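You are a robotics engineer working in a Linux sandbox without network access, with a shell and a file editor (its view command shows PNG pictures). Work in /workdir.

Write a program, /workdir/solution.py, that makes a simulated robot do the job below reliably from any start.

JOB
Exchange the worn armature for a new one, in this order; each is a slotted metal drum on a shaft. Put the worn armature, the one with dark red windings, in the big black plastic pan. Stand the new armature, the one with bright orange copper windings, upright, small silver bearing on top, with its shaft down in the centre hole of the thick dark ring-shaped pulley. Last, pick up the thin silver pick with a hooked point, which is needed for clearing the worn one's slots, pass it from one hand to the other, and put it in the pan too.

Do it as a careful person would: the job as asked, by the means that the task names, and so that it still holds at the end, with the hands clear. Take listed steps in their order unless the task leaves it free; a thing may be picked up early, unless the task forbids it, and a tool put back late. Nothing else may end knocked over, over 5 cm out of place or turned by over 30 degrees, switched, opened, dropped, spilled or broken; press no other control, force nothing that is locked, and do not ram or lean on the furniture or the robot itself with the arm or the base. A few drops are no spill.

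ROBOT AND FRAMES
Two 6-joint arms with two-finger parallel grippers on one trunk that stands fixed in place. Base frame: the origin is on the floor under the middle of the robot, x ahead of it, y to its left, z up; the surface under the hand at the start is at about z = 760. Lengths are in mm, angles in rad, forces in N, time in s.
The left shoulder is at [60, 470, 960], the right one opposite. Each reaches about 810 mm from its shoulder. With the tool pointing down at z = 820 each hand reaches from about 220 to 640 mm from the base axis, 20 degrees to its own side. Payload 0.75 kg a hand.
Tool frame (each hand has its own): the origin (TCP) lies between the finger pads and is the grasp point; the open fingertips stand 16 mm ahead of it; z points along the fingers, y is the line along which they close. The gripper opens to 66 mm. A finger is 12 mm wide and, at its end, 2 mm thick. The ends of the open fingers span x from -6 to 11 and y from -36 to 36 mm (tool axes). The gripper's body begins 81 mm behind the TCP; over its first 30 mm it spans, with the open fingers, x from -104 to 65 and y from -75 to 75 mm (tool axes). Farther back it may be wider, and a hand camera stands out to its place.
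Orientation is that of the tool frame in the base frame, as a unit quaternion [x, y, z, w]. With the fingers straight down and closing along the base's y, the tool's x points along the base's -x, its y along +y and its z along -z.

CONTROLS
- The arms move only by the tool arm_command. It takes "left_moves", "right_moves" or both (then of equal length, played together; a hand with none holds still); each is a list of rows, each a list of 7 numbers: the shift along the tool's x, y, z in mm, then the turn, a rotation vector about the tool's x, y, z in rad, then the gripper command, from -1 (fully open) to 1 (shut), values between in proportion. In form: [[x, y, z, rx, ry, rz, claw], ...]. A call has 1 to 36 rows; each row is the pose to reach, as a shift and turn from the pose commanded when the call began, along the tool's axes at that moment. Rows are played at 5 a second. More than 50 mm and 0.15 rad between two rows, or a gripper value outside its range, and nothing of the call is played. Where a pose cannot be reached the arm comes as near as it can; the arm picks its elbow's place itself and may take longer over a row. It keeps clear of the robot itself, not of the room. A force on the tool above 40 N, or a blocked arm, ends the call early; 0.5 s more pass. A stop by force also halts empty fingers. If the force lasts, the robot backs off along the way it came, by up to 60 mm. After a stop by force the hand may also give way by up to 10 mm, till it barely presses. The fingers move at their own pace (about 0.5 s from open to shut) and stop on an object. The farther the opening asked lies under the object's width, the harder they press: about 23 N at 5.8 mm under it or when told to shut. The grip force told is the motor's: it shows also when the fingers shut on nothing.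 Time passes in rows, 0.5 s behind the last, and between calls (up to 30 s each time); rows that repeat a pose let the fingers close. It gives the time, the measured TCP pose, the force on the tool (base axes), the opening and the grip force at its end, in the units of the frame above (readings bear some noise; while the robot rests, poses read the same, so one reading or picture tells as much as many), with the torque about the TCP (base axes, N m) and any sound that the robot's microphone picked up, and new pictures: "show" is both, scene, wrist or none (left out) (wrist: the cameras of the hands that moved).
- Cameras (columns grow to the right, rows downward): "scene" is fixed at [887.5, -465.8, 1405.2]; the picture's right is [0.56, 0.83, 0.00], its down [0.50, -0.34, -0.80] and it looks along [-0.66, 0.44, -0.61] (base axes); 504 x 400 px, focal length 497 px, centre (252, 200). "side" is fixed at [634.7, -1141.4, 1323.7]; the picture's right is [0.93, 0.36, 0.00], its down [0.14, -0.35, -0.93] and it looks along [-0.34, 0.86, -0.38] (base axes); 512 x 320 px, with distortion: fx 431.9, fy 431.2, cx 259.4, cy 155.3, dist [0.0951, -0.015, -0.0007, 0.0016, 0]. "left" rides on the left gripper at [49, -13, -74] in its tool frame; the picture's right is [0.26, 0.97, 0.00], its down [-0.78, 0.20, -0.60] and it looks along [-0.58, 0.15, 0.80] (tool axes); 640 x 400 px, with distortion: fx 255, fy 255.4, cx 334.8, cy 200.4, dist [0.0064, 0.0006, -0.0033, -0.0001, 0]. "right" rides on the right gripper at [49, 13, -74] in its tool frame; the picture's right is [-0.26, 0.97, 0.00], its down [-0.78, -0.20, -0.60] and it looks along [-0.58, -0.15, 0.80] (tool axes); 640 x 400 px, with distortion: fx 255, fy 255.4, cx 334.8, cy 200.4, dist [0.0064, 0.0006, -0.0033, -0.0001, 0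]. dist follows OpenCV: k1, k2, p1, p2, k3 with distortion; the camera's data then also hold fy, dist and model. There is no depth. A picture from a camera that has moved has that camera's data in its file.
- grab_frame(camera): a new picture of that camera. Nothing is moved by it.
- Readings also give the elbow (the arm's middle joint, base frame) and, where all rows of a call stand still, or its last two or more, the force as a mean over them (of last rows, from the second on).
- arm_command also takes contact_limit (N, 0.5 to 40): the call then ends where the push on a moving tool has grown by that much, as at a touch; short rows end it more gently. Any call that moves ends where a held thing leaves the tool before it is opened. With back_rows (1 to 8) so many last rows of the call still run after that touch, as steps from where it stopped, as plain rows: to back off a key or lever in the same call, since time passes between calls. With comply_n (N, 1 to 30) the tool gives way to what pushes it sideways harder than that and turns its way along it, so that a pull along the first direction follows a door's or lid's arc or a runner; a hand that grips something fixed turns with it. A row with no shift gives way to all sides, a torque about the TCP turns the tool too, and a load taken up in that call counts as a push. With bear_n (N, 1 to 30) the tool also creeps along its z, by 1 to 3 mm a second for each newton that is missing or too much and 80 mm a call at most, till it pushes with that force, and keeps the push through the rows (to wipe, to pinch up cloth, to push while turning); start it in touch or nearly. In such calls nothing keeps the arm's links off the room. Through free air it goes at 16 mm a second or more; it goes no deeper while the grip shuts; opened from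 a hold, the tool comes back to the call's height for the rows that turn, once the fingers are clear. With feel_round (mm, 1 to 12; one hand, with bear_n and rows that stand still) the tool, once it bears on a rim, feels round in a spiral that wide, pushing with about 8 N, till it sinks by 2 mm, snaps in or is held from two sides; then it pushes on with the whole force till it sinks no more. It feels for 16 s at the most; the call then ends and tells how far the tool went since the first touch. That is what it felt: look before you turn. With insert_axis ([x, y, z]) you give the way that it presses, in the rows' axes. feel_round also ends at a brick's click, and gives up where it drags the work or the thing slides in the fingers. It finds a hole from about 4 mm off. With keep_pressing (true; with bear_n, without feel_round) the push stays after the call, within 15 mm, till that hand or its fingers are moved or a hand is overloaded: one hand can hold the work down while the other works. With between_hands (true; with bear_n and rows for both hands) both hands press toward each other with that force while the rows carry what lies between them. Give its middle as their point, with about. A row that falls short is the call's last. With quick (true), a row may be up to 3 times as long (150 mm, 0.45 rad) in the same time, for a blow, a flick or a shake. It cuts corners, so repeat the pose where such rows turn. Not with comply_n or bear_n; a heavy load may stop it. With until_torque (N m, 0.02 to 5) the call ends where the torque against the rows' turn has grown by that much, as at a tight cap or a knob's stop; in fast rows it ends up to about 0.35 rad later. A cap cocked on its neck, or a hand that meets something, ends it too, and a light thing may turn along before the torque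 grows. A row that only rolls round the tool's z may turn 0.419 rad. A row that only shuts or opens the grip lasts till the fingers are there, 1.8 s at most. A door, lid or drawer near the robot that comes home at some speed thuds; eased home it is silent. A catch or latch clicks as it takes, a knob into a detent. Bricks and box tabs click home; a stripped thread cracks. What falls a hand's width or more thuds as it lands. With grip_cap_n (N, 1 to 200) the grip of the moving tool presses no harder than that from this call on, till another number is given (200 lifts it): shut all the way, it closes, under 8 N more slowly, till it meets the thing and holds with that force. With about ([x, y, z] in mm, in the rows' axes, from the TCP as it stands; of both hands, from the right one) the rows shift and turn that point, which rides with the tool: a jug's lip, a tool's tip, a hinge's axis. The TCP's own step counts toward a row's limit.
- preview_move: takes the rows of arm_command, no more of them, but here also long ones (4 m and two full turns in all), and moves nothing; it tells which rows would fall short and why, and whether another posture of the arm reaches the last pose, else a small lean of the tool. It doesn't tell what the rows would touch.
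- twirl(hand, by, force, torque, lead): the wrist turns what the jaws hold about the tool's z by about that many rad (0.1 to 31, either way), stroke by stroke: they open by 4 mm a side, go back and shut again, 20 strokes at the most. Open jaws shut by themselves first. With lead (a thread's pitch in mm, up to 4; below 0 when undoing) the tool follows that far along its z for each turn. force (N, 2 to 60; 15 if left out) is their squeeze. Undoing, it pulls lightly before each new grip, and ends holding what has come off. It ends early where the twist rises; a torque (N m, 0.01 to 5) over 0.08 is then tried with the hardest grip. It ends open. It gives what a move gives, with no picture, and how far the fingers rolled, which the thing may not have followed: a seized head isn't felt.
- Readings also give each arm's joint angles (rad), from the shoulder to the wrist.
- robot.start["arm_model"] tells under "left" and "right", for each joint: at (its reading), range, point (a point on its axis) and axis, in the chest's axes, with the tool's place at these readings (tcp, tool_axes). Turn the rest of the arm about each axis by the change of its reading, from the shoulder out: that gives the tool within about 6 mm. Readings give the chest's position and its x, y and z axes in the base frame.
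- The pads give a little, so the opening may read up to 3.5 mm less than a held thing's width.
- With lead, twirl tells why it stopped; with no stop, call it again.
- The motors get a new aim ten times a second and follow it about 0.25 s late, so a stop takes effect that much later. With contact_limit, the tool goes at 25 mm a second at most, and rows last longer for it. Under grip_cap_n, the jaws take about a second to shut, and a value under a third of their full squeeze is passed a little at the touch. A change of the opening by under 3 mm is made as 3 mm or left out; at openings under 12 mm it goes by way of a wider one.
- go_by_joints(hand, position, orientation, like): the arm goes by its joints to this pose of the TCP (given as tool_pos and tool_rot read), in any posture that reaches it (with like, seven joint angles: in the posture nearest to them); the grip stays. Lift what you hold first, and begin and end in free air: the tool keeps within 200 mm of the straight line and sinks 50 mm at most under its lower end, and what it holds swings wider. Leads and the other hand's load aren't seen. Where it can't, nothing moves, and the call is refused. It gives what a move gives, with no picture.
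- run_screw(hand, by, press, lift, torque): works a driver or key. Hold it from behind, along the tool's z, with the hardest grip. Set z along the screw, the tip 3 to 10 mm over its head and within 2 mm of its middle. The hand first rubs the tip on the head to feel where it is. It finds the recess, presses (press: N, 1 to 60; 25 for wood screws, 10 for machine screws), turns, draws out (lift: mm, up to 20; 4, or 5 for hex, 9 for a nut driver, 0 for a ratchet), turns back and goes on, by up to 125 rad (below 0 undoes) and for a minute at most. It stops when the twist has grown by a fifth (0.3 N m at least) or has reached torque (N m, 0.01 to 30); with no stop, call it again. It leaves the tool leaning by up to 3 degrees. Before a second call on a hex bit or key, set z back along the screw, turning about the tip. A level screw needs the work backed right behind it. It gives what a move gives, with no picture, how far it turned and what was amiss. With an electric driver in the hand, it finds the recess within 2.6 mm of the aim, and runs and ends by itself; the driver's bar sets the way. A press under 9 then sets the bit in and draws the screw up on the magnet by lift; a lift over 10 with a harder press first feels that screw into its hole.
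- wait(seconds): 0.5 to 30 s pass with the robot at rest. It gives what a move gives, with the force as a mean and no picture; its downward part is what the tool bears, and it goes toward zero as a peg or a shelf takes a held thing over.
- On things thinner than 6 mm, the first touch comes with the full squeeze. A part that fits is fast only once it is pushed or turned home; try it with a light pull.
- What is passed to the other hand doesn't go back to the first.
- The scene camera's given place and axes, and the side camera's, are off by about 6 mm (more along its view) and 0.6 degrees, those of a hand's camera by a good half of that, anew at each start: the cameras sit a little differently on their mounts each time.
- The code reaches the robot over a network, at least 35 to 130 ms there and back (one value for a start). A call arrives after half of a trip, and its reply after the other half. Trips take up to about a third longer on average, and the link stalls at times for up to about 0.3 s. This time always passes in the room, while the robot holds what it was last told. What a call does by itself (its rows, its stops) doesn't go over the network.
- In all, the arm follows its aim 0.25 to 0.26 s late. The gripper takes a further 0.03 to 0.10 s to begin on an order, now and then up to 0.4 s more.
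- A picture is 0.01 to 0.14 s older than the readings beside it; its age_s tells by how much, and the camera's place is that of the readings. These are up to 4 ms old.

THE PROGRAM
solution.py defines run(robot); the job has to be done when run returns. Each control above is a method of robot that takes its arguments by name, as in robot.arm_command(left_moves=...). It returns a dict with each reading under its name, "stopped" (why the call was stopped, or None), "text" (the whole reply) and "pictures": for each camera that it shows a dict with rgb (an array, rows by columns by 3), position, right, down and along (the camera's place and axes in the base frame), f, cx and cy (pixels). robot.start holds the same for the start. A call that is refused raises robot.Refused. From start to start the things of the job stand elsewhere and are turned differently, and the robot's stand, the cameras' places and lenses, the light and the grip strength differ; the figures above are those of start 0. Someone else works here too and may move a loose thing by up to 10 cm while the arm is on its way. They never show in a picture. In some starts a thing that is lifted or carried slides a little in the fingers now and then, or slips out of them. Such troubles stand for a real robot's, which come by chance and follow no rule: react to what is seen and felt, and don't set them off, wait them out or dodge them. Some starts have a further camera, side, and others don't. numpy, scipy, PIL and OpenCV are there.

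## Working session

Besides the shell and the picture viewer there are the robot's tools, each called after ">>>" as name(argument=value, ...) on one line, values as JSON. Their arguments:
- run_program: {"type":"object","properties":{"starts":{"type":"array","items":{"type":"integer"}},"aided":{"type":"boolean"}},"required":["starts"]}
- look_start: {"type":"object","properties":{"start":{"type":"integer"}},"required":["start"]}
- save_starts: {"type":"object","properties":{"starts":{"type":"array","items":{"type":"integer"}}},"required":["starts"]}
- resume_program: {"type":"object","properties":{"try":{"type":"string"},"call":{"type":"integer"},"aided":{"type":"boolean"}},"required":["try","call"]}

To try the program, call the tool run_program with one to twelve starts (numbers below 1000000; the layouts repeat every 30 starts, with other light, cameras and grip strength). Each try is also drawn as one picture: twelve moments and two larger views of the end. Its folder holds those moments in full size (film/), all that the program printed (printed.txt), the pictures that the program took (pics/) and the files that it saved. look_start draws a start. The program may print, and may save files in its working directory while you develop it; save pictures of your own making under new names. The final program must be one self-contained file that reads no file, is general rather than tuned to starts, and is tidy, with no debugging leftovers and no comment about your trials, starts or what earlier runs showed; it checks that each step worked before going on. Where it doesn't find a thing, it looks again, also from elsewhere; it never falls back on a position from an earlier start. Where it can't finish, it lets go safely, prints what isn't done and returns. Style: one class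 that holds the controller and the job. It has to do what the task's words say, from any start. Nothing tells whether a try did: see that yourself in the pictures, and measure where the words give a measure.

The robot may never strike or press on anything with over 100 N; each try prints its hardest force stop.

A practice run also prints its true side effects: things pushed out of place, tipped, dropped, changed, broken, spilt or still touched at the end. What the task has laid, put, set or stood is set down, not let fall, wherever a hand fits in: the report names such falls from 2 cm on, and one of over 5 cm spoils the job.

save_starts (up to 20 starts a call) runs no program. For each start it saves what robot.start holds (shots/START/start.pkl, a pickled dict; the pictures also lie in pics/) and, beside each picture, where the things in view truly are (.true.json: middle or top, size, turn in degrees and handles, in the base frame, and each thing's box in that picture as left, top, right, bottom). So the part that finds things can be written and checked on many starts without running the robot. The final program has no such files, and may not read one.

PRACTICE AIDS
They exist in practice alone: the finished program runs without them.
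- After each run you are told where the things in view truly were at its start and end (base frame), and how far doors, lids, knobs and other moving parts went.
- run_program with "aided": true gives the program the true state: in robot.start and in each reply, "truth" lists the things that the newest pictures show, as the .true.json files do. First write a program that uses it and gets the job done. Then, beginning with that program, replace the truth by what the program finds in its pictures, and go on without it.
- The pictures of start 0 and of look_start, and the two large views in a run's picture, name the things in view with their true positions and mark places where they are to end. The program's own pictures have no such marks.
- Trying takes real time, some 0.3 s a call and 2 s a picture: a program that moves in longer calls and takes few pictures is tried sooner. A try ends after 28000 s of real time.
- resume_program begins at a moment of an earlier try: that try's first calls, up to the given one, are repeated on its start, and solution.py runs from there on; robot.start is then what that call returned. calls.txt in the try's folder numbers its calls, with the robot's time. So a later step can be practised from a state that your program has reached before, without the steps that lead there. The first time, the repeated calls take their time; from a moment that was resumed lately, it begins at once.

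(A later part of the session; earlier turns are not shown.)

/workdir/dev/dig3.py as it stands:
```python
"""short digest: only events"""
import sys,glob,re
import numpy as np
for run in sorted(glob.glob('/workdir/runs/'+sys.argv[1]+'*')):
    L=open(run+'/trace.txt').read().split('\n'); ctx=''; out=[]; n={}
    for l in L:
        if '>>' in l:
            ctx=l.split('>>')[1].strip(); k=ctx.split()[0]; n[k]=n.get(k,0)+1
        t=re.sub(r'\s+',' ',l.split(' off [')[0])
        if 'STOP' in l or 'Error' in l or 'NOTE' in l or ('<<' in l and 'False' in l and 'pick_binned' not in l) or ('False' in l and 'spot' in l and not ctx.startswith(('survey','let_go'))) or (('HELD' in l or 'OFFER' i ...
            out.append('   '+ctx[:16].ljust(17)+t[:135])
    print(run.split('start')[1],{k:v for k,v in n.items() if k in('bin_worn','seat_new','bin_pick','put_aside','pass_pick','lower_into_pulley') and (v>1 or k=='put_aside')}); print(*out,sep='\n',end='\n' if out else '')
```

>>> run_program(starts=[305,332,335,338,339,342,350,351,356,365], aided=true)

```text
start 305: the program ran to its end; ended at 240 s after 120 calls; force stops 0; side effects: none; picture: runs/038_start305/film.png
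truly, at the start (base frame, mm): armature middle [428.0, -242.0, 815.0], turned -179.0 degrees; drain pan middle [339.0, -415.0, 789.0], turned -153.0 degrees; new armature middle [414.0, 25.0, 815.0], turned -8.0 degrees; pulley bore top [420.0, -100.0, 763.0], turned -90.0 degrees; hook pick middle [291.0, -86.0, 764.0], turned 153.0 degrees; armature bearing middle [428.0, -242.0, 859.0], turned to -0.0 degrees (shut 0.0, open 360.0); scorched slot wedge middle [461.0, -252.0, 829.0], turned -179.0 degrees; screwdriver middle [670.0, -351.0, 778.0], turned 17.0 degrees
truly, at the end (base frame, mm): armature middle [308.0, -432.0, 801.0], turned -161.0 degrees; drain pan middle [342.0, -414.0, 789.0], turned -153.0 degrees; new armature middle [421.0, -100.0, 818.0], turned -90.0 degrees; pulley bore top [420.0, -100.0, 763.0], turned -90.0 degrees; hook pick middle [377.0, -390.0, 772.0], turned 104.0 degrees; scorched slot wedge middle [308.0, -422.0, 836.0], turned -161.0 degrees; slot wedge middle [323.0, -417.0, 828.0], turned -161.0 degrees; scorched slot wedge middle [330.0, -442.0, 829.0], turned -161.0 degrees; slot wedge middle [304.0, -408.0, 825.0], turned -161.0 degrees; armature bearing middle [289.0, -463.0, 827.0], turned to -0.1 degrees (shut 0.0, open 360.0); slot wedge middle [294.0, -407.0, 820.0], turned -161.0 degrees; new armature bearing middle [421.0, -100.0, 862.0], turned to -0.0 degrees (shut 0.0, open 360.0); screwdriver middle [670.0, -351.0, 778.0], turned 17.0 degrees; pulley middle [420.0, -100.0, 778.0], turned -90.0 degrees; pulley bearing middle [420.0, -100.0, 781.0], turned to 0.0 degrees (shut 0.0, open 360.0); wire scrap middle [545.0, -166.0, 766.0], turned -82.0 degrees
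truly, parts that move: armature bearing turns from 0 (shut) to 360 (open) degrees: -0 at the start, -0.1 to -0 on the way, -0.1 at the end; new armature bearing turns from 0 (shut) to 360 (open) degrees: 0 at the start, 0 to 0 on the way, -0 at the end; pulley bearing turns from 0 (shut) to 360 (open) degrees: -0 at the start, -0 to -0 on the way, 0 at the end; compressor shaft turns from 0 (shut) to 360 (open) degrees: -0 at the start, -0 to -0 on the way, -0 at the end; puller tip slides from -50 (shut) to 20 (open) mm: -0 at the start, -0 to -0 on the way, -0 at the end; long nose pliers handle turns from 0 (shut) to 32 (open) degrees: 0 at the start, 0 to 0 on the way, 0 at the end
Done.

start 332: the program ran to its end; ended at 103 s after 82 calls; force stops 0; side effects: none; picture: runs/038_start332/film.png
truly, at the start (base frame, mm): armature middle [438.0, -172.0, 815.0], turned 28.0 degrees; drain pan middle [374.0, -364.0, 789.0], turned -12.0 degrees; new armature middle [337.0, 91.0, 815.0], turned 83.0 degrees; pulley bore top [470.0, -50.0, 763.0], turned -90.0 degrees; hook pick middle [331.0, -94.0, 764.0], turned -139.0 degrees; new armature bearing middle [337.0, 91.0, 859.0], turned to 0.0 degrees (shut 0.0, open 360.0); armature bearing middle [438.0, -172.0, 859.0], turned to -0.0 degrees (shut 0.0, open 360.0); slot wedge middle [422.0, -142.0, 814.0], turned 28.0 degrees; slot wedge middle [432.0, -138.0, 814.0], turned 28.0 degrees; slot wedge middle [413.0, -148.0, 814.0], turned 28.0 degrees; pulley middle [470.0, -50.0, 778.0], turned -90.0 degrees; pulley bearing middle [470.0, -50.0, 781.0], turned to -0.0 degrees (shut 0.0, open 360.0); slot wedge middle [407.0, -157.0, 814.0], turned 28.0 degrees; scorched slot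 wedge middle [404.0, -178.0, 829.0], turned 28.0 degrees; scorched slot wedge middle [423.0, -203.0, 829.0], turned 28.0 degrees; slot wedge middle [444.0, -206.0, 814.0], turned 28.0 degrees
truly, at the end (base frame, mm): armature middle [391.0, -371.0, 801.0], turned 14.0 degrees; drain pan middle [374.0, -364.0, 789.0], turned -12.0 degrees; new armature middle [337.0, 91.0, 815.0], turned 83.0 degrees; pulley bore top [470.0, -50.0, 763.0], turned -90.0 degrees; hook pick middle [331.0, -94.0, 764.0], turned -139.0 degrees; slot wedge middle [374.0, -386.0, 827.0], turned 14.0 degrees; scorched slot wedge middle [391.0, -392.0, 832.0], turned 14.0 degrees; slot wedge middle [370.0, -376.0, 828.0], turned 14.0 degrees; armature bearing middle [426.0, -362.0, 828.0], turned to 0.0 degrees (shut 0.0, open 360.0); compressor shaft middle [626.0, 104.0, 878.0], turned to -0.0 degrees (shut 0.0, open 360.0); compressor middle [630.0, 111.0, 820.0], turned -90.0 degrees; clutch plate middle [794.0, 136.0, 775.0], turned -80.0 degrees; new armature bearing middle [337.0, 91.0, 859.0], turned to 0.0 degrees (shut 0.0, open 360.0)
truly, parts that move: new armature bearing turns from 0 (shut) to 360 (open) degrees: 0 at the start, 0 to 0 on the way, 0 at the end; armature bearing turns from 0 (shut) to 360 (open) degrees: -0 at the start, -0 to -0 on the way, 0 at the end; pulley bearing turns from 0 (shut) to 360 (open) degrees: -0 at the start, -0 to -0 on the way, -0 at the end; compressor shaft turns from 0 (shut) to 360 (open) degrees: -0 at the start, -0 to -0 on the way, -0 at the end; long nose pliers handle turns from 0 (shut) to 32 (open) degrees: 0 at the start, 0 to 0 on the way, 0 at the end
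Stopped: the pulley was not found. Not done: standing the new armature in the pulley; passing the pick from hand to hand and putting it in the pan.

start 335: the program ran to its end; ended at 254 s after 128 calls; force stops 0; side effects: none; picture: runs/038_start335/film.png
truly, at the start (base frame, mm): armature middle [428.0, -242.0, 815.0], turned -179.0 degrees; drain pan middle [339.0, -415.0, 789.0], turned -153.0 degrees; new armature middle [414.0, 25.0, 815.0], turned -8.0 degrees; pulley bore top [420.0, -100.0, 763.0], turned -90.0 degrees; hook pick middle [291.0, -86.0, 764.0], turned 153.0 degrees; new armature bearing middle [414.0, 25.0, 859.0], turned to 0.0 degrees (shut 0.0, open 360.0); pulley middle [420.0, -100.0, 778.0], turned -90.0 degrees; pulley bearing middle [420.0, -100.0, 781.0], turned to -0.0 degrees (shut 0.0, open 360.0); armature bearing middle [428.0, -242.0, 859.0], turned to -0.0 degrees (shut 0.0, open 360.0); slot wedge middle [400.0, -222.0, 814.0], turned -179.0 degrees; slot wedge middle [395.0, -232.0, 814.0], turned -179.0 degrees; compressor shaft middle [576.0, 54.0, 878.0], turned to -0.0 degrees (shut 0.0, open 360.0); socket wrench middle [534.0, -50.0, 768.0], turned 4.0 degrees; compressor middle [580.0, 61.0, 820.0], turned -90.0 degrees; cold chisel middle [629.0, -16.0, 770.0], turned 1.0 degrees; extension bar middle [614.0, -206.0, 770.0], turned -164.0 degrees
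truly, at the end (base frame, mm): armature middle [307.0, -429.0, 801.0], turned -161.0 degrees; drain pan middle [342.0, -414.0, 789.0], turned -153.0 degrees; new armature middle [421.0, -96.0, 818.0], turned -96.0 degrees; pulley bore top [420.0, -100.0, 763.0], turned -90.0 degrees; hook pick middle [377.0, -390.0, 772.0], turned 104.0 degrees; scorched slot wedge middle [307.0, -419.0, 836.0], turned -161.0 degrees; scorched slot wedge middle [330.0, -439.0, 829.0], turned -161.0 degrees; slot wedge middle [322.0, -414.0, 828.0], turned -161.0 degrees; armature bearing middle [289.0, -460.0, 827.0], turned to 0.1 degrees (shut 0.0, open 360.0); slot wedge middle [303.0, -405.0, 825.0], turned -161.0 degrees; slot wedge middle [293.0, -404.0, 820.0], turned -161.0 degrees; new armature bearing middle [421.0, -96.0, 862.0], turned to -0.4 degrees (shut 0.0, open 360.0); screwdriver middle [670.0, -351.0, 778.0], turned 17.0 degrees; pulley middle [420.0, -100.0, 778.0], turned -90.0 degrees; pulley bearing middle [420.0, -100.0, 781.0], turned to 0.0 degrees (shut 0.0, open 360.0); wire scrap middle [545.0, -166.0, 766.0], turned -82.0 degrees
truly, parts that move: new armature bearing turns from 0 (shut) to 360 (open) degrees: 0 at the start, -0.4 to 0 on the way, -0.4 at the end; pulley bearing turns from 0 (shut) to 360 (open) degrees: -0 at the start, -0 to -0 on the way, 0 at the end; armature bearing turns from 0 (shut) to 360 (open) degrees: -0 at the start, -0 to 0.1 on the way, 0.1 at the end; compressor shaft turns from 0 (shut) to 360 (open) degrees: -0 at the start, -0 to -0 on the way, -0 at the end; puller tip slides from -50 (shut) to 20 (open) mm: -0 at the start, -0 to -0 on the way, -0 at the end; long nose pliers handle turns from 0 (shut) to 32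 (open) degrees: 0 at the start, 0 to 0 on the way, 0 at the end
Done.

start 338: the program ran to its end; ended at 259 s after 135 calls; force stops 0; side effects: none; picture: runs/038_start338/film.png
truly, at the start (base frame, mm): armature middle [510.0, -165.0, 815.0], turned 4.0 degrees; drain pan middle [469.0, -396.0, 789.0], turned 91.0 degrees; new armature middle [393.0, 147.0, 815.0], turned 131.0 degrees; pulley bore top [470.0, -50.0, 763.0], turned -90.0 degrees; hook pick middle [327.0, -40.0, 764.0], turned -19.0 degrees; new armature bearing middle [393.0, 147.0, 859.0], turned to -0.0 degrees (shut 0.0, open 360.0); armature bearing middle [510.0, -165.0, 859.0], turned to -0.0 degrees (shut 0.0, open 360.0); pulley middle [470.0, -50.0, 778.0], turned -90.0 degrees; pulley bearing middle [470.0, -50.0, 781.0], turned to -0.0 degrees (shut 0.0, open 360.0); compressor shaft middle [626.0, 104.0, 878.0], turned to -0.0 degrees (shut 0.0, open 360.0); socket wrench middle [584.0, 0.0, 768.0], turned 4.0 degrees; compressor middle [630.0, 111.0, 820.0], turned -90.0 degrees
truly, at the end (base frame, mm): armature middle [471.0, -364.0, 801.0], turned 23.0 degrees; drain pan middle [469.0, -396.0, 789.0], turned 91.0 degrees; new armature middle [470.0, -49.0, 818.0], turned 130.0 degrees; hook pick middle [444.0, -425.0, 768.0], turned -59.0 degrees; slot wedge middle [448.0, -374.0, 825.0], turned 23.0 degrees; slot wedge middle [456.0, -381.0, 828.0], turned 23.0 degrees; scorched slot wedge middle [447.0, -356.0, 829.0], turned 23.0 degrees; scorched slot wedge middle [471.0, -375.0, 836.0], turned 23.0 degrees; slot wedge middle [439.0, -359.0, 813.0], turned 23.0 degrees; slot wedge middle [438.0, -352.0, 805.0], turned 23.0 degrees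; slot wedge middle [441.0, -347.0, 796.0], turned 23.0 degrees; armature bearing middle [487.0, -332.0, 827.0], turned to -0.3 degrees (shut 0.0, open 360.0); screwdriver middle [720.0, -301.0, 778.0], turned 17.0 degrees; new armature bearing middle [470.0, -49.0, 862.0], turned to 0.0 degrees (shut 0.0, open 360.0)
truly, parts that move: new armature bearing turns from 0 (shut) to 360 (open) degrees: -0 at the start, -0 to -0 on the way, 0 at the end; armature bearing turns from 0 (shut) to 360 (open) degrees: -0 at the start, -0.3 to -0 on the way, -0.3 at the end; pulley bearing turns from 0 (shut) to 360 (open) degrees: -0 at the start, -0 to -0 on the way, 0 at the end; compressor shaft turns from 0 (shut) to 360 (open) degrees: -0 at the start, -0 to -0 on the way, -0 at the end; long nose pliers handle turns from 0 (shut) to 32 (open) degrees: 0 at the start, 0 to 0 on the way, 0 at the end; puller tip slides from -50 (shut) to 20 (open) mm: -0 at the start, -0 to -0 on the way, -0 at the end
The new armature is no longer where it was.
Done.

start 339: the program ran to its end; ended at 332 s after 163 calls; force stops 0; side effects: none; picture: runs/038_start339/film.png
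truly, at the start (base frame, mm): armature middle [371.0, -228.0, 815.0], turned 169.0 degrees; drain pan middle [350.0, -419.0, 789.0], turned 12.0 degrees; new armature middle [459.0, 141.0, 815.0], turned 134.0 degrees; pulley bore top [470.0, -50.0, 763.0], turned -90.0 degrees; hook pick middle [287.0, 19.0, 764.0], turned -103.0 degrees; new armature bearing middle [459.0, 141.0, 859.0], turned to -0.0 degrees (shut 0.0, open 360.0); pulley middle [470.0, -50.0, 778.0], turned -90.0 degrees; pulley bearing middle [470.0, -50.0, 781.0], turned to -0.0 degrees (shut 0.0, open 360.0); armature bearing middle [371.0, -228.0, 859.0], turned to -0.0 degrees (shut 0.0, open 360.0); slot wedge middle [367.0, -194.0, 814.0], turned 169.0 degrees; slot wedge middle [377.0, -194.0, 814.0], turned 169.0 degrees; slot wedge middle [356.0, -197.0, 814.0], turned 169.0 degrees; slot wedge middle [388.0, -198.0, 814.0], turned 169.0 degrees; scorched slot wedge middle [402.0, -213.0, 829.0], turned 169.0 degrees; compressor shaft middle [626.0, 104.0, 878.0], turned to -0.0 degrees (shut 0.0, open 360.0); socket wrench middle [584.0, 0.0, 768.0], turned 4.0 degrees
truly, at the end (base frame, mm): armature middle [359.0, -406.0, 801.0], turned 113.0 degrees; drain pan middle [352.0, -418.0, 789.0], turned 12.0 degrees; new armature middle [467.0, -49.0, 818.0], turned -171.0 degrees; hook pick middle [289.0, -420.0, 768.0], turned -61.0 degrees; slot wedge middle [338.0, -414.0, 828.0], turned 113.0 degrees; slot wedge middle [341.0, -424.0, 825.0], turned 113.0 degrees; slot wedge middle [337.0, -403.0, 828.0], turned 113.0 degrees; slot wedge middle [338.0, -393.0, 825.0], turned 113.0 degrees; armature bearing middle [394.0, -403.0, 827.0], turned to 0.0 degrees (shut 0.0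, open 360.0); scorched slot wedge middle [377.0, -439.0, 805.0], turned 113.0 degrees; scorched slot wedge middle [390.0, -419.0, 784.0], turned 113.0 degrees
truly, parts that move: new armature bearing turns from 0 (shut) to 360 (open) degrees: -0 at the start, -0 to 21.5 on the way, 21.3 at the end; pulley bearing turns from 0 (shut) to 360 (open) degrees: -0 at the start, -0 to -0 on the way, 0 at the end; armature bearing turns from 0 (shut) to 360 (open) degrees: -0 at the start, -0 to -0 on the way, 0 at the end; compressor shaft turns from 0 (shut) to 360 (open) degrees: -0 at the start, -0 to -0 on the way, -0 at the end; long nose pliers handle turns from 0 (shut) to 32 (open) degrees: 0 at the start, 0 to 0 on the way, 0 at the end
The new armature is no longer where it was.
Done.

start 342: the program ran to its end; ended at 422 s after 202 calls; force stops 0; side effects: none; picture: runs/038_start342/film.png
truly, at the start (base frame, mm): armature middle [451.0, -177.0, 815.0], turned -169.0 degrees; drain pan middle [424.0, -385.0, 789.0], turned 8.0 degrees; new armature middle [305.0, 43.0, 815.0], turned 121.0 degrees; pulley bore top [470.0, -50.0, 763.0], turned -90.0 degrees; hook pick middle [332.0, -90.0, 764.0], turned -147.0 degrees; new armature bearing middle [305.0, 43.0, 859.0], turned to -0.0 degrees (shut 0.0, open 360.0); armature bearing middle [451.0, -177.0, 859.0], turned to -0.0 degrees (shut 0.0, open 360.0); pulley middle [470.0, -50.0, 778.0], turned -90.0 degrees; pulley bearing middle [470.0, -50.0, 781.0], turned to -0.0 degrees (shut 0.0, open 360.0); scorched slot wedge middle [485.0, -181.0, 829.0], turned -169.0 degrees; socket wrench middle [584.0, 0.0, 768.0], turned 4.0 degrees; compressor shaft middle [626.0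, 104.0, 878.0], turned to -0.0 degrees (shut 0.0, open 360.0); compressor middle [630.0, 111.0, 820.0], turned -90.0 degrees
truly, at the end (base frame, mm): armature middle [392.0, -386.0, 801.0], turned -176.0 degrees; drain pan middle [424.0, -385.0, 789.0], turned 8.0 degrees; new armature middle [474.0, -47.0, 818.0], turned 97.0 degrees; hook pick middle [466.0, -358.0, 771.0], turned 91.0 degrees; armature bearing middle [367.0, -411.0, 827.0], turned to 0.0 degrees (shut 0.0, open 360.0); scorched slot wedge middle [395.0, -375.0, 836.0], turned -176.0 degrees; scorched slot wedge middle [411.0, -401.0, 829.0], turned -176.0 degrees; slot wedge middle [394.0, -361.0, 825.0], turned -176.0 degrees; slot wedge middle [386.0, -358.0, 820.0], turned -176.0 degrees; slot wedge middle [377.0, -357.0, 813.0], turned -176.0 degrees; screwdriver middle [720.0, -301.0, 778.0], turned 17.0 degrees
truly, parts that move: new armature bearing turns from 0 (shut) to 360 (open) degrees: -0 at the start, -0 to 6 on the way, 6 at the end; armature bearing turns from 0 (shut) to 360 (open) degrees: -0 at the start, -0 to -0 on the way, 0 at the end; pulley bearing turns from 0 (shut) to 360 (open) degrees: -0 at the start, -0 to -0 on the way, 0 at the end; compressor shaft turns from 0 (shut) to 360 (open) degrees: -0 at the start, -0 to -0 on the way, -0 at the end; long nose pliers handle turns from 0 (shut) to 32 (open) degrees: 0 at the start, 0 to 0 on the way, 0 at the end; puller tip slides from -50 (shut) to 20 (open) mm: -0 at the start, -0 to -0 on the way, -0 at the end
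The new armature slipped out of the fingers.
Done.

start 350: the program ran to its end; ended at 239 s after 119 calls; force stops 0; side effects: none; picture: runs/038_start350/film.png
truly, at the start (base frame, mm): armature middle [437.0, -227.0, 815.0], turned -2.0 degrees; drain pan middle [342.0, -442.0, 789.0], turned 111.0 degrees; new armature middle [415.0, 152.0, 815.0], turned -37.0 degrees; pulley bore top [420.0, -100.0, 763.0], turned -90.0 degrees; hook pick middle [262.0, -28.0, 764.0], turned 162.0 degrees; armature bearing middle [437.0, -227.0, 859.0], turned to -0.0 degrees (shut 0.0, open 360.0); new armature bearing middle [415.0, 152.0, 859.0], turned to -0.0 degrees (shut 0.0, open 360.0); scorched slot wedge middle [408.0, -246.0, 829.0], turned -2.0 degrees; scorched slot wedge middle [405.0, -215.0, 829.0], turned -2.0 degrees; slot wedge middle [410.0, -206.0, 814.0], turned -2.0 degrees; slot wedge middle [418.0, -198.0, 814.0], turned -2.0 degrees; slot wedge middle [427.0, -194.0, 814.0], turned -2.0 degrees; pulley middle [420.0, -100.0, 778.0], turned -90.0 degrees; pulley bearing middle [420.0, -100.0, 781.0], turned to -0.0 degrees (shut 0.0, open 360.0); compressor shaft middle [576.0, 54.0, 878.0], turned to -0.0 degrees (shut 0.0, open 360.0); socket wrench middle [534.0, -50.0, 768.0], turned 4.0 degrees
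truly, at the end (base frame, mm): armature middle [329.0, -426.0, 801.0], turned 35.0 degrees; drain pan middle [343.0, -446.0, 789.0], turned 112.0 degrees; new armature middle [422.0, -99.0, 818.0], turned -119.0 degrees; pulley bore top [420.0, -100.0, 763.0], turned -90.0 degrees; hook pick middle [360.0, -501.0, 771.0], turned -162.0 degrees; scorched slot wedge middle [332.0, -437.0, 836.0], turned 35.0 degrees; scorched slot wedge middle [305.0, -424.0, 829.0], turned 35.0 degrees; slot wedge middle [319.0, -446.0, 828.0], turned 35.0 degrees; armature bearing middle [338.0, -392.0, 827.0], turned to -0.0 degrees (shut 0.0, open 360.0); slot wedge middle [309.0, -441.0, 825.0], turned 35.0 degrees; new armature bearing middle [422.0, -99.0, 862.0], turned to -0.1 degrees (shut 0.0, open 360.0); screwdriver middle [670.0, -351.0, 778.0], turned 17.0 degrees; pulley middle [420.0, -100.0, 778.0], turned -90.0 degrees; pulley bearing middle [420.0, -100.0, 781.0], turned to 0.0 degrees (shut 0.0, open 360.0); wire scrap middle [545.0, -166.0, 766.0], turned -82.0 degrees; extension bar middle [614.0, -206.0, 770.0], turned -164.0 degrees
truly, parts that move: armature bearing turns from 0 (shut) to 360 (open) degrees: -0 at the start, -0 to -0 on the way, -0 at the end; new armature bearing turns from 0 (shut) to 360 (open) degrees: -0 at the start, -0.1 to -0 on the way, -0.1 at the end; pulley bearing turns from 0 (shut) to 360 (open) degrees: -0 at the start, -0 to -0 on the way, 0 at the end; compressor shaft turns from 0 (shut) to 360 (open) degrees: -0 at the start, -0 to -0 on the way, -0 at the end; long nose pliers handle turns from 0 (shut) to 32 (open) degrees: 0 at the start, 0 to 0 on the way, 0 at the end; puller tip slides from -50 (shut) to 20 (open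) mm: -0 at the start, -0 to -0 on the way, -0 at the end
Done.

start 351: the program ran to its end; ended at 236 s after 124 calls; force stops 0; side effects: none; picture: runs/038_start351/film.png
truly, at the start (base frame, mm): armature middle [481.0, -170.0, 815.0], turned -82.0 degrees; drain pan middle [380.0, -351.0, 789.0], turned -16.0 degrees; new armature middle [373.0, 116.0, 815.0], turned 61.0 degrees; pulley bore top [470.0, -50.0, 763.0], turned -90.0 degrees; hook pick middle [315.0, -105.0, 764.0], turned -77.0 degrees; new armature bearing middle [373.0, 116.0, 859.0], turned to -0.0 degrees (shut 0.0, open 360.0); armature bearing middle [481.0, -170.0, 859.0], turned to -0.0 degrees (shut 0.0, open 360.0); scorched slot wedge middle [457.0, -145.0, 829.0], turned -82.0 degrees; pulley middle [470.0, -50.0, 778.0], turned -90.0 degrees; pulley bearing middle [470.0, -50.0, 781.0], turned to -0.0 degrees (shut 0.0, open 360.0); compressor shaft middle [626.0, 104.0, 878.0], turned to -0.0 degrees (shut 0.0, open 360.0); socket wrench middle [584.0, 0.0, 768.0], turned 4.0 degrees; compressor middle [630.0, 111.0, 820.0], turned -90.0 degrees
truly, at the end (base frame, mm): armature middle [405.0, -361.0, 801.0], turned -97.0 degrees; drain pan middle [386.0, -350.0, 789.0], turned -16.0 degrees; new armature middle [471.0, -48.0, 818.0], turned 85.0 degrees; pulley bore top [470.0, -50.0, 763.0], turned -90.0 degrees; hook pick middle [325.0, -338.0, 771.0], turned -95.0 degrees; slot wedge middle [384.0, -359.0, 828.0], turned -97.0 degrees; slot wedge middle [384.0, -349.0, 825.0], turned -97.0 degrees; slot wedge middle [386.0, -340.0, 820.0], turned -97.0 degrees; slot wedge middle [390.0, -332.0, 813.0], turned -97.0 degrees; armature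 bearing middle [441.0, -355.0, 827.0], turned to -0.0 degrees (shut 0.0, open 360.0); scorched slot wedge middle [407.0, -326.0, 813.0], turned -97.0 degrees; slot wedge middle [402.0, -327.0, 796.0], turned -97.0 degrees; scorched slot wedge middle [426.0, -332.0, 790.0], turned -97.0 degrees
truly, parts that move: new armature bearing turns from 0 (shut) to 360 (open) degrees: -0 at the start, -0 to 0.2 on the way, 0.2 at the end; armature bearing turns from 0 (shut) to 360 (open) degrees: -0 at the start, -0 to -0 on the way, -0 at the end; pulley bearing turns from 0 (shut) to 360 (open) degrees: -0 at the start, -0 to -0 on the way, 0 at the end; compressor shaft turns from 0 (shut) to 360 (open) degrees: -0 at the start, -0 to -0 on the way, -0 at the end; long nose pliers handle turns from 0 (shut) to 32 (open) degrees: 0 at the start, 0 to 0 on the way, 0 at the end
Done.

start 356: the program ran to its end; ended at 242 s after 121 calls; force stops 0; side effects: none; picture: runs/038_start356/film.png
truly, at the start (base frame, mm): armature middle [482.0, -172.0, 815.0], turned 161.0 degrees; drain pan middle [385.0, -441.0, 789.0], turned -111.0 degrees; new armature middle [373.0, 55.0, 815.0], turned -4.0 degrees; pulley bore top [470.0, -50.0, 763.0], turned -90.0 degrees; hook pick middle [362.0, -105.0, 764.0], turned -75.0 degrees; new armature bearing middle [373.0, 55.0, 859.0], turned to -0.0 degrees (shut 0.0, open 360.0); armature bearing middle [482.0, -172.0, 859.0], turned to -0.0 degrees (shut 0.0, open 360.0); pulley middle [470.0, -50.0, 778.0], turned -90.0 degrees; pulley bearing middle [470.0, -50.0, 781.0], turned to -0.0 degrees (shut 0.0, open 360.0); socket wrench middle [584.0, 0.0, 768.0], turned 4.0 degrees; compressor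 shaft middle [626.0, 104.0, 878.0], turned to -0.0 degrees (shut 0.0, open 360.0); compressor middle [630.0, 111.0, 820.0], turned -90.0 degrees; screwdriver middle [720.0, -301.0, 778.0], turned 17.0 degrees
truly, at the end (base frame, mm): armature middle [390.0, -417.0, 801.0], turned 161.0 degrees; drain pan middle [385.0, -441.0, 789.0], turned -111.0 degrees; new armature middle [469.0, -50.0, 818.0], turned 31.0 degrees; pulley bore top [470.0, -50.0, 763.0], turned -90.0 degrees; hook pick middle [368.0, -481.0, 772.0], turned 150.0 degrees; slot wedge middle [378.0, -434.0, 827.0], turned 161.0 degrees; slot wedge middle [371.0, -426.0, 827.0], turned 161.0 degrees; armature bearing middle [417.0, -393.0, 827.0], turned to 0.0 degrees (shut 0.0, open 360.0); slot wedge middle [386.0, -441.0, 825.0], turned 161.0 degrees; slot wedge middle [365.0, -417.0, 825.0], turned 161.0 degrees; slot wedge middle [363.0, -408.0, 820.0], turned 161.0 degrees; scorched slot wedge middle [426.0, -427.0, 797.0], turned 161.0 degrees; slot wedge middle [370.0, -389.0, 796.0], turned 161.0 degrees; slot wedge middle [377.0, -388.0, 788.0], turned 161.0 degrees; screwdriver middle [720.0, -301.0, 778.0], turned 17.0 degrees; new armature bearing middle [469.0, -50.0, 862.0], turned to 0.0 degrees (shut 0.0, open 360.0)
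truly, parts that move: new armature bearing turns from 0 (shut) to 360 (open) degrees: -0 at the start, -0 to -0 on the way, 0 at the end; armature bearing turns from 0 (shut) to 360 (open) degrees: -0 at the start, -0 to -0 on the way, 0 at the end; pulley bearing turns from 0 (shut) to 360 (open) degrees: -0 at the start, -0 to -0 on the way, 0 at the end; compressor shaft turns from 0 (shut) to 360 (open) degrees: -0 at the start, -0 to -0 on the way, -0 at the end; long nose pliers handle turns from 0 (shut) to 32 (open) degrees: 0 at the start, 0 to 0 on the way, 0 at the end
Done.

start 365: the program ran to its end; ended at 238 s after 119 calls; force stops 0; side effects: none; picture: runs/038_start365/film.png
truly, at the start (base frame, mm): armature middle [428.0, -242.0, 815.0], turned -179.0 degrees; drain pan middle [339.0, -415.0, 789.0], turned -153.0 degrees; new armature middle [414.0, 25.0, 815.0], turned -8.0 degrees; pulley bore top [420.0, -100.0, 763.0], turned -90.0 degrees; hook pick middle [291.0, -86.0, 764.0], turned 153.0 degrees; new armature bearing middle [414.0, 25.0, 859.0], turned to 0.0 degrees (shut 0.0, open 360.0); armature bearing middle [428.0, -242.0, 859.0], turned to -0.0 degrees (shut 0.0, open 360.0); pulley middle [420.0, -100.0, 778.0], turned -90.0 degrees; pulley bearing middle [420.0, -100.0, 781.0], turned to -0.0 degrees (shut 0.0, open 360.0); slot wedge middle [429.0, -277.0, 814.0], turned -179.0 degrees; slot wedge middle [418.0, -275.0, 814.0], turned -179.0 degrees; scorched slot wedge middle [461.0, -252.0, 829.0], turned -179.0 degrees; slot wedge middle [408.0, -270.0, 814.0], turned -179.0 degrees; slot wedge middle [400.0, -222.0, 814.0], turned -179.0 degrees; slot wedge middle [395.0, -232.0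, 814.0], turned -179.0 degrees; scorched slot wedge middle [455.0, -221.0, 829.0], turned -179.0 degrees
truly, at the end (base frame, mm): armature middle [310.0, -430.0, 801.0], turned -161.0 degrees; drain pan middle [340.0, -414.0, 789.0], turned -153.0 degrees; new armature middle [421.0, -101.0, 818.0], turned -54.0 degrees; pulley bore top [420.0, -100.0, 763.0], turned -90.0 degrees; hook pick middle [376.0, -389.0, 772.0], turned 102.0 degrees; scorched slot wedge middle [310.0, -420.0, 836.0], turned -161.0 degrees; slot wedge middle [326.0, -415.0, 828.0], turned -161.0 degrees; scorched slot wedge middle [333.0, -440.0, 829.0], turned -161.0 degrees; slot wedge middle [307.0, -406.0, 825.0], turned -161.0 degrees; armature bearing middle [292.0, -461.0, 827.0], turned to -0.0 degrees (shut 0.0, open 360.0); slot wedge middle [297.0, -404.0, 820.0], turned -161.0 degrees; new armature bearing middle [421.0, -101.0, 862.0], turned to 0.0 degrees (shut 0.0, open 360.0); screwdriver middle [670.0, -351.0, 778.0], turned 17.0 degrees; pulley middle [420.0, -100.0, 778.0], turned -90.0 degrees; pulley bearing middle [420.0, -100.0, 781.0], turned to -0.0 degrees (shut 0.0, open 360.0); wire scrap middle [545.0, -166.0, 766.0], turned -82.0 degrees
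truly, parts that move: new armature bearing turns from 0 (shut) to 360 (open) degrees: 0 at the start, 0 to 0 on the way, 0 at the end; armature bearing turns from 0 (shut) to 360 (open) degrees: -0 at the start, -0 to -0 on the way, -0 at the end; pulley bearing turns from 0 (shut) to 360 (open) degrees: -0 at the start, -0 to -0 on the way, -0 at the end; long nose pliers handle turns from 0 (shut) to 32 (open) degrees: 0 at the start, 0 to 0 on the way, 0 at the end; compressor shaft turns from 0 (shut) to 360 (open) degrees: -0 at the start, -0 to -0 on the way, -0 at the end; puller tip slides from -50 (shut) to 20 (open) mm: -0 at the start, -0 to -0 on the way, -0 at the end
Done.
```

```bash
cd /workdir/dev; python dig3.py 038 | cut -c1-170; grep -n "spot#\|>> \(survey\|locate\|overview\)" ../runs/038_start332/trace.txt | cut -c1-215 | head -48
```

```text
305 {}
332 {}
   overview worn ne [2 t0] STOP arm_command stopped in row 31 (left hand): the arm was blocked; the commanded pose is now the measured one
   overview worn ne [3 t9] STOP arm_command stops so far: 1
   survey left new  [46 t81] STOP arm_command stops so far: 1
   survey left new  [47 t82] STOP arm_command stops so far: 1
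   survey left new  [49 t83] STOP arm_command stops so far: 1
   survey left new  [50 t84] STOP arm_command stops so far: 1
   locate left pull [52 t85] STOP arm_command stops so far: 1
   locate left pull [53 t86] STOP arm_command stops so far: 1
   locate left pull [54 t87] spot#19 l pulley False [479. -49.8 790. ] tilt 0 az 0 (-) true [470 -50 778] tilt 0 yaw -90.0
   overview pulley  [56 t87] STOP arm_command stops so far: 1
   overview pulley  [57 t88] STOP arm_command stops so far: 1
   overview pulley  [58 t89] spot#20 l pulley False [464.9 -55.6 789.5] tilt 0 az 0 (-) true [470 -50 778] tilt 0 yaw -90.0
   overview pulley  [59 t89] STOP arm_command stops so far: 1
   overview pulley  [60 t90] STOP arm_command stops so far: 1
   overview pulley  [61 t90] spot#21 l pulley False [464.9 -55.6 789.5] tilt 0 az 0 (-) true [470 -50 778] tilt 0 yaw -90.0
   overview pulley  [62 t90] STOP arm_command stops so far: 1
   overview pulley  [63 t91] STOP arm_command stops so far: 1
   overview pulley  [64 t92] spot#22 l pulley False None None true [470 -50 778] tilt 0 yaw -90.0
   overview pulley  [65 t92] STOP arm_command stops so far: 1
   overview pulley  [66 t93] STOP arm_command stops so far: 1
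   overview pulley  [67 t94] spot#23 l pulley False None None true [470 -50 778] tilt 0 yaw -90.0
   overview pulley  [68 t94] STOP arm_command stops so far: 1
   overview pulley  [69 t95] STOP arm_command stops so far: 1
   overview pulley  [70 t96] spot#24 l pulley False None None true [470 -50 778] tilt 0 yaw -90.0
   overview pulley  [71 t96] STOP arm_command stops so far: 1
   overview pulley  [72 t97] STOP arm_command stops so far: 1
   overview pulley  [73 t98] spot#25 l pulley False None None true [470 -50 778] tilt 0 yaw -90.0
   overview pulley  [74 t98] STOP arm_command stops so far: 1
   overview pulley  [75 t99] STOP arm_command stops so far: 1
   overview pulley  [76 t99] spot#26 l pulley False None None true [470 -50 778] tilt 0 yaw -90.0
   overview pulley  [77 t99] STOP arm_command stops so far: 1
   overview pulley  [78 t100] STOP arm_command stops so far: 1
   overview pulley  [79 t101] spot#27 l pulley False None None true [470 -50 778] tilt 0 yaw -90.0
   overview pulley  [80 t101] STOP arm_command stops so far: 1
   overview pulley  [81 t102] STOP arm_command stops so far: 1
   overview pulley  [82 t103] spot#28 l pulley False None None true [470 -50 778] tilt 0 yaw -90.0
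335 {}
338 {'seat_new': 2}
   take_armature le [54 t98] spot#21 l new False [402.1 147. 815. ] tilt 0 az 0 (-) true [334 240 797] tilt 53 yaw 128.0
   take_armature le [55 t100] << take_armature False
339 {'seat_new': 3, 'put_aside': 1}
   take_armature ri [24 t45] spot#10 r worn False [ 380. -216.7 815. ] tilt 0 az 0 (-) true [ 371 -228 815] tilt 0 yaw 169.0
   take_armature le [55 t103] spot#21 l new False [465.4 148.5 815. ] tilt 0 az 0 (-) true [462 180 796] tilt 125 yaw -165.0
   take_armature le [56 t105] << take_armature False
342 {'seat_new': 3, 'put_aside': 1, 'bin_pick': 2}
   carry left       [63 t112] STOP arm_command stopped in row 22 (left hand): the held thing left the tool; the commanded pose is now the measured 
   carry left       [63 t118] << carry False
   let_go left      [158 t315] << take_pick False
350 {}
351 {}
356 {}
365 {}
1:[0 t0] >> overview worn new pulley pan
7:[6 t13] >> survey right worn
9:[8 t20] spot#1 r pulley True [470.5 -51.7 790. ] tilt 0 az 0 (s0.79 w1.16) true [470 -50 778] tilt 0 yaw -90.0 off [ 0.  -0.1 -0.1  0.3 -0.8  0.6]
10:[8 t20] spot#2 r worn True [ 449.1 -179.7  815. ] tilt 0 az 0 (s0.66 w0.98) true [ 438 -172  815] tilt 0 yaw 28.0 off [ 0.1  0.1 -0.1 -1.  -1.2  0.5]
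12:[10 t24] spot#3 r pulley True [476.6 -52.2 790. ] tilt 0 az 0 (s0.83 w1.24) true [470 -50 778] tilt 0 yaw -90.0 off [-0.   0.1 -0.2 -0.6 -1.4  0.2]
13:[10 t24] spot#4 r worn True [ 451.2 -173.4  815. ] tilt 0 az 0 (-) (s0.54 w0.72) (-) (-) (-) true [ 438 -172  815] tilt 0 yaw 28.0 off [-0.   0.2 -0.2 -0.7 -1.8 -0.8]
14:[10 t24] >> locate right pulley
16:[12 t29] spot#5 r pulley True [479.  -49.8 790. ] tilt 0 az 0 (s0.78 w1.19) true [470 -50 778] tilt 0 yaw -90.0 off [-0.   0.2 -0.2 -0.5 -1.7  0.3]
17:[12 t29] >> overview pick
19:[13 t29] >> locate right pan
21:[15 t34] spot#6 r pan True [ 379.3 -367.6  815. ] tilt 0 az 169 (s0.93 w1.34) true [ 374 -364  789] tilt 0 yaw -12.0 off [-0.   0.2 -0.2 -0.5 -1.7  0.3]
22:[15 t34] >> locate right worn
24:[17 t38] spot#7 r worn True [ 450.5 -174.   815. ] tilt 0 az 0 (s0.59 w0.86) true [ 438 -172  815] tilt 0 yaw 28.0 off [-0.1  0.2 -0.3 -0.8 -1.9  0.8]
29:[19 t40] spot#8 r worn True [ 449.8 -171.8  815. ] tilt 0 az 0 (s0.51 w0.79) true [ 438 -172  815] tilt 0 yaw 28.0 off [-0.1  0.1 -0.2 -0.6 -2.1  0.6]
31:[21 t42] spot#9 r worn True [ 449.7 -172.7  815. ] tilt 0 az 0 (s0.46 w0.79) true [ 438 -172  815] tilt 0 yaw 28.0 off [-0.1  0.2 -0.3 -0.8 -2.   0.7]
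33:[23 t44] spot#10 r worn True [ 448.6 -172.1  815. ] tilt 0 az 0 (s0.44 w0.79) true [ 438 -172  815] tilt 0 yaw 28.0 off [-0.2  0.2 -0.3 -0.7 -2.   0.6]
60:[40 t72] >> locate right pan
62:[42 t75] spot#13 r pan True [ 382.7 -368.9  815. ] tilt 0 az 168 (s0.93 w1.30) true [ 374 -364  789] tilt 0 yaw -12.0 off [-0.2  0.2 -0.3 -0.7 -2.   0.6]
63:[42 t75] >> locate right worn
65:[44 t77] spot#14 r worn True [ 402.6 -374.5  801.6] tilt 53 az 14 (s0.52 w0.73) (s0.52 w0.75) (-) true [ 391 -371  801] tilt 53 yaw 14.0 off [-0.2  0.2 -0.3 -0.7 -2.   0.6]
67:[44 t77] >> survey left new
73:[48 t83] spot#15 l pulley False [479.  -49.8 790. ] tilt 0 az 0 (-) true [470 -50 778] tilt 0 yaw -90.0 off [0. 0. 0. 0. 0. 0.]
74:[48 t83] spot#16 l new False [329.8  85.  814.9] tilt 0 az 0 (-) true [337  91 815] tilt 0 yaw 83.0 off [0. 0. 0. 0. 0. 0.]
79:[51 t85] spot#17 l pulley False [479.  -49.8 790. ] tilt 0 az 0 (-) true [470 -50 778] tilt 0 yaw -90.0 off [0. 0. 0. 0. 0. 0.]
80:[51 t85] spot#18 l new False [329.8  85.  814.9] tilt 0 az 0 (-) true [337  91 815] tilt 0 yaw 83.0 off [0. 0. 0. 0. 0. 0.]
81:[51 t85] >> locate left pulley
86:[54 t87] spot#19 l pulley False [479.  -49.8 790. ] tilt 0 az 0 (-) true [470 -50 778] tilt 0 yaw -90.0 off [0. 0. 0. 0. 0. 0.]
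87:[54 t87] >> overview pulley
92:[58 t89] spot#20 l pulley False [464.9 -55.6 789.5] tilt 0 az 0 (-) true [470 -50 778] tilt 0 yaw -90.0 off [0. 0. 0. 0. 0. 0.]
97:[61 t90] spot#21 l pulley False [464.9 -55.6 789.5] tilt 0 az 0 (-) true [470 -50 778] tilt 0 yaw -90.0 off [0. 0. 0. 0. 0. 0.]
102:[64 t92] spot#22 l pulley False None None  true [470 -50 778] tilt 0 yaw -90.0 off [0. 0. 0. 0. 0. 0.]
107:[67 t94] spot#23 l pulley False None None  true [470 -50 778] tilt 0 yaw -90.0 off [0. 0. 0. 0. 0. 0.]
112:[70 t96] spot#24 l pulley False None None  true [470 -50 778] tilt 0 yaw -90.0 off [0. 0. 0. 0. 0. 0.]
117:[73 t98] spot#25 l pulley False None None  true [470 -50 778] tilt 0 yaw -90.0 off [0. 0. 0. 0. 0. 0.]
122:[76 t99] spot#26 l pulley False None None  true [470 -50 778] tilt 0 yaw -90.0 off [0. 0. 0. 0. 0. 0.]
127:[79 t101] spot#27 l pulley False None None  true [470 -50 778] tilt 0 yaw -90.0 off [0. 0. 0. 0. 0. 0.]
132:[82 t103] spot#28 l pulley False None None  true [470 -50 778] tilt 0 yaw -90.0 off [0. 0. 0. 0. 0. 0.]
```

```bash
cd /workdir/runs/038_start332; head -8 trace.txt | cut -c1-220; sed -n 67,72p trace.txt | cut -c1-200; head -3 lags.txt; cat pics/000_left.json; cd /workdir; cat > solution.py <<'E'
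def run(robot):
    print('\n'.join(l for l in robot.start['text'].split('\n') if not l.startswith(('chest','right'))))
E
```

```text
[0 t0] >> overview worn new pulley pan
[2 t0] STOP arm_command stopped in row 31 (left hand): the arm was blocked; the commanded pose is now the measured one
[2 t9]  move l [310 560 960] err [ 273.7 -136.1   21.9] 11.3 F [-12   0  -6] gap 66.00 bend 0.18 HALTED
[3 t9] STOP arm_command stops so far: 1
[3 t10]  move l [310 560 960] err [ 273.7 -136.1   21.8] 11.4 F [-11   1  -4] gap 66.00 bend 0.18 HALTED
[5 t13]  move r [ 310 -560  960] err [-0.   1.1  2. ] 0.6 F [12 -3  3] gap 66.00 bend 1.98 
[6 t13] >> survey right worn
[7 t20]  move r [ 392 -103 1017] err [ 1.1 -1.7 -9.9] 1.4 F [-13 -17  -8] gap 60.00 bend 0.97 
[44 t77] >> survey left new
[45 t81]  move r [ 320 -450 1000] err [-0.8  0.6  1.2] 0.5 F [13  2  1] gap 60.20 bend 1.89 
[46 t81] STOP arm_command stops so far: 1
[46 t82]  move l [ 377   70 1017] err [206.3 354.4 -36. ] 93.2 F [0 0 0] gap 60.00 bend 0.18 HALTED
[47 t82] STOP arm_command stops so far: 1
[47 t83]  move l [ 377   70 1017] err [206.3 354.4 -36. ] 93.2 F [ 0  0 -1] gap 60.00 bend 0.18 HALTED
left None 0 -0.08654360388370845 1.1100065235056118 0.183523021426731 -0.003677669795117821 2.0336736448452646 -0.5189013971923726 0.0 0.0 0.0 0.0 0.0 0.0 -12.6 0.6 -6.1 0.1 0.3 0.05
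left None 0 -0.08565905253300356 1.113755860456351 0.17673140668037743 -0.006292819737236257 2.0380249806159854 -0.5189887008604523 0.0 0.0 0.0 0.0 0.0 0.0 -11.3 1.9 -4.2 0.09 0.28 0.02
right None 1 -0.3465700029269545 -0.05724316139698704 1.9812700650882173 0.007210174235715135 1.2101927505263774 0.150084678187421 -1.0000000000000009 -18.454051242627667 5.0000000000003375 -2.6020852139652106e-15 -3.9999999999997815 -0.9999999999998621 12.6 -3.5 3.1 0.02 0.43 0.0
{"position": [307.6, -12.6, 1066.8], "right": [-0.2561, 0.966, 0.0358], "down": [0.7875, 0.1871, 0.5872], "along": [0.5605, 0.1787, -0.8087], "f": 255.0, "cx": 334.8, "cy": 200.4, "fy": 255.4, "dist": [0.0064, 0.0006, -0.0033, -0.0001, 0], "model": "radial", "age_s": 0.023}
```

View /workdir/runs/038_start332/film.png

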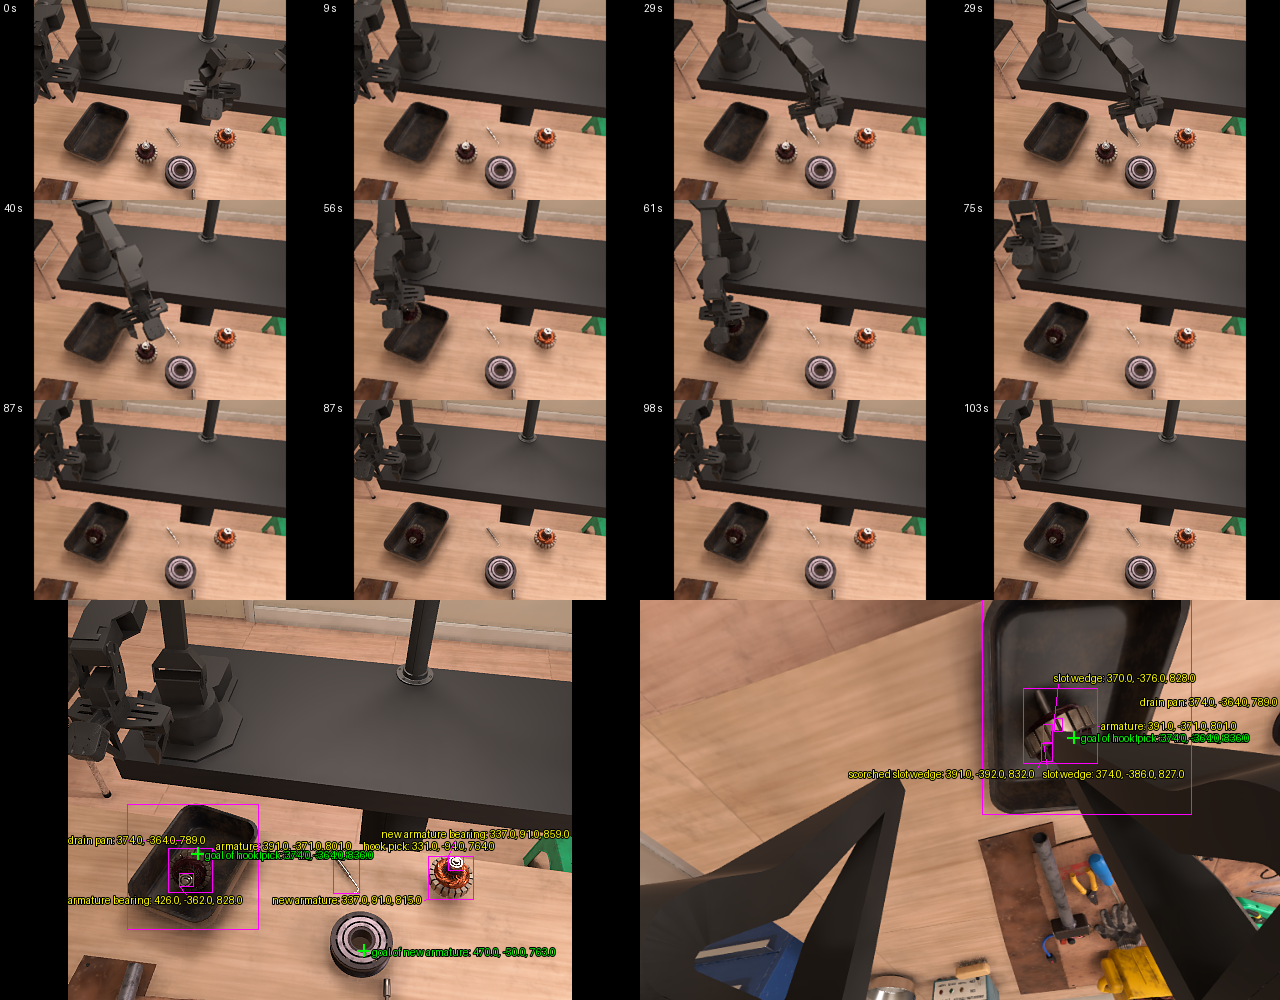

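>>> resume_program(try="038_start332", call=2)

```text
start 332: the program ran to its end; ended at 9 s after 0 calls; force stops 0; side effects: none; picture: runs/039_start332/film.png
truly, at the start (base frame, mm): armature middle [438.0, -172.0, 815.0], turned 28.0 degrees; drain pan middle [374.0, -364.0, 789.0], turned -12.0 degrees; new armature middle [337.0, 91.0, 815.0], turned 83.0 degrees; pulley bore top [470.0, -50.0, 763.0], turned -90.0 degrees; hook pick middle [331.0, -94.0, 764.0], turned -139.0 degrees; new armature bearing middle [337.0, 91.0, 859.0], turned to 0.0 degrees (shut 0.0, open 360.0); armature bearing middle [438.0, -172.0, 859.0], turned to -0.0 degrees (shut 0.0, open 360.0); slot wedge middle [422.0, -142.0, 814.0], turned 28.0 degrees; slot wedge middle [432.0, -138.0, 814.0], turned 28.0 degrees; slot wedge middle [413.0, -148.0, 814.0], turned 28.0 degrees; pulley middle [470.0, -50.0, 778.0], turned -90.0 degrees; pulley bearing middle [470.0, -50.0, 781.0], turned to -0.0 degrees (shut 0.0, open 360.0); slot wedge middle [407.0, -157.0, 814.0], turned 28.0 degrees; scorched slot wedge middle [404.0, -178.0, 829.0], turned 28.0 degrees; scorched slot wedge middle [423.0, -203.0, 829.0], turned 28.0 degrees; slot wedge middle [444.0, -206.0, 814.0], turned 28.0 degrees
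truly, at the end (base frame, mm): armature middle [438.0, -172.0, 815.0], turned 28.0 degrees; drain pan middle [374.0, -364.0, 789.0], turned -12.0 degrees; new armature middle [337.0, 91.0, 815.0], turned 83.0 degrees; pulley bore top [470.0, -50.0, 763.0], turned -90.0 degrees; hook pick middle [331.0, -94.0, 764.0], turned -139.0 degrees; armature bearing middle [438.0, -172.0, 859.0], turned to -0.0 degrees (shut 0.0, open 360.0); scorched slot wedge middle [423.0, -203.0, 829.0], turned 28.0 degrees; slot wedge middle [444.0, -206.0, 814.0], turned 28.0 degrees; scorched slot wedge middle [404.0, -178.0, 829.0], turned 28.0 degrees; compressor shaft middle [626.0, 104.0, 878.0], turned to -0.0 degrees (shut 0.0, open 360.0); slot wedge middle [407.0, -157.0, 814.0], turned 28.0 degrees; slot wedge middle [413.0, -148.0, 814.0], turned 28.0 degrees; slot wedge middle [422.0, -142.0, 814.0], turned 28.0 degrees; slot wedge middle [432.0, -138.0, 814.0], turned 28.0 degrees; compressor middle [630.0, 111.0, 820.0], turned -90.0 degrees; screwdriver middle [720.0, -301.0, 778.0], turned 17.0 degrees
truly, parts that move: new armature bearing turns from 0 (shut) to 360 (open) degrees: 0 at the start, 0 to 0 on the way, 0 at the end; armature bearing turns from 0 (shut) to 360 (open) degrees: -0 at the start, -0 to -0 on the way, -0 at the end; pulley bearing turns from 0 (shut) to 360 (open) degrees: -0 at the start, -0 to -0 on the way, -0 at the end; compressor shaft turns from 0 (shut) to 360 (open) degrees: -0 at the start, -0 to -0 on the way, -0 at the end
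t: 9.0
left_tool_pos: [583.7, 423.9, 981.9]
left_tool_rot: [-0.213, 0.973, 0.026, -0.089]
left_ft_force: [-12.6, 0.6, -6.1]
left_ft_torque: [0.1, 0.3, 0.05]
left_finger_gap: 66.0
left_grasp_force: 0.1
left_joint angles: [0.086, 1.093, 0.0, 0.019, 0.005, 2.217, 0.518]
left_elbow: [353.1, 445.0, 1045.0]
left joints allow a turn about the tool's z of: [0.0, 0.0]
stops so far: 1
stopped in row 31 (left hand): the arm was blocked; the commanded pose is now the measured one
```

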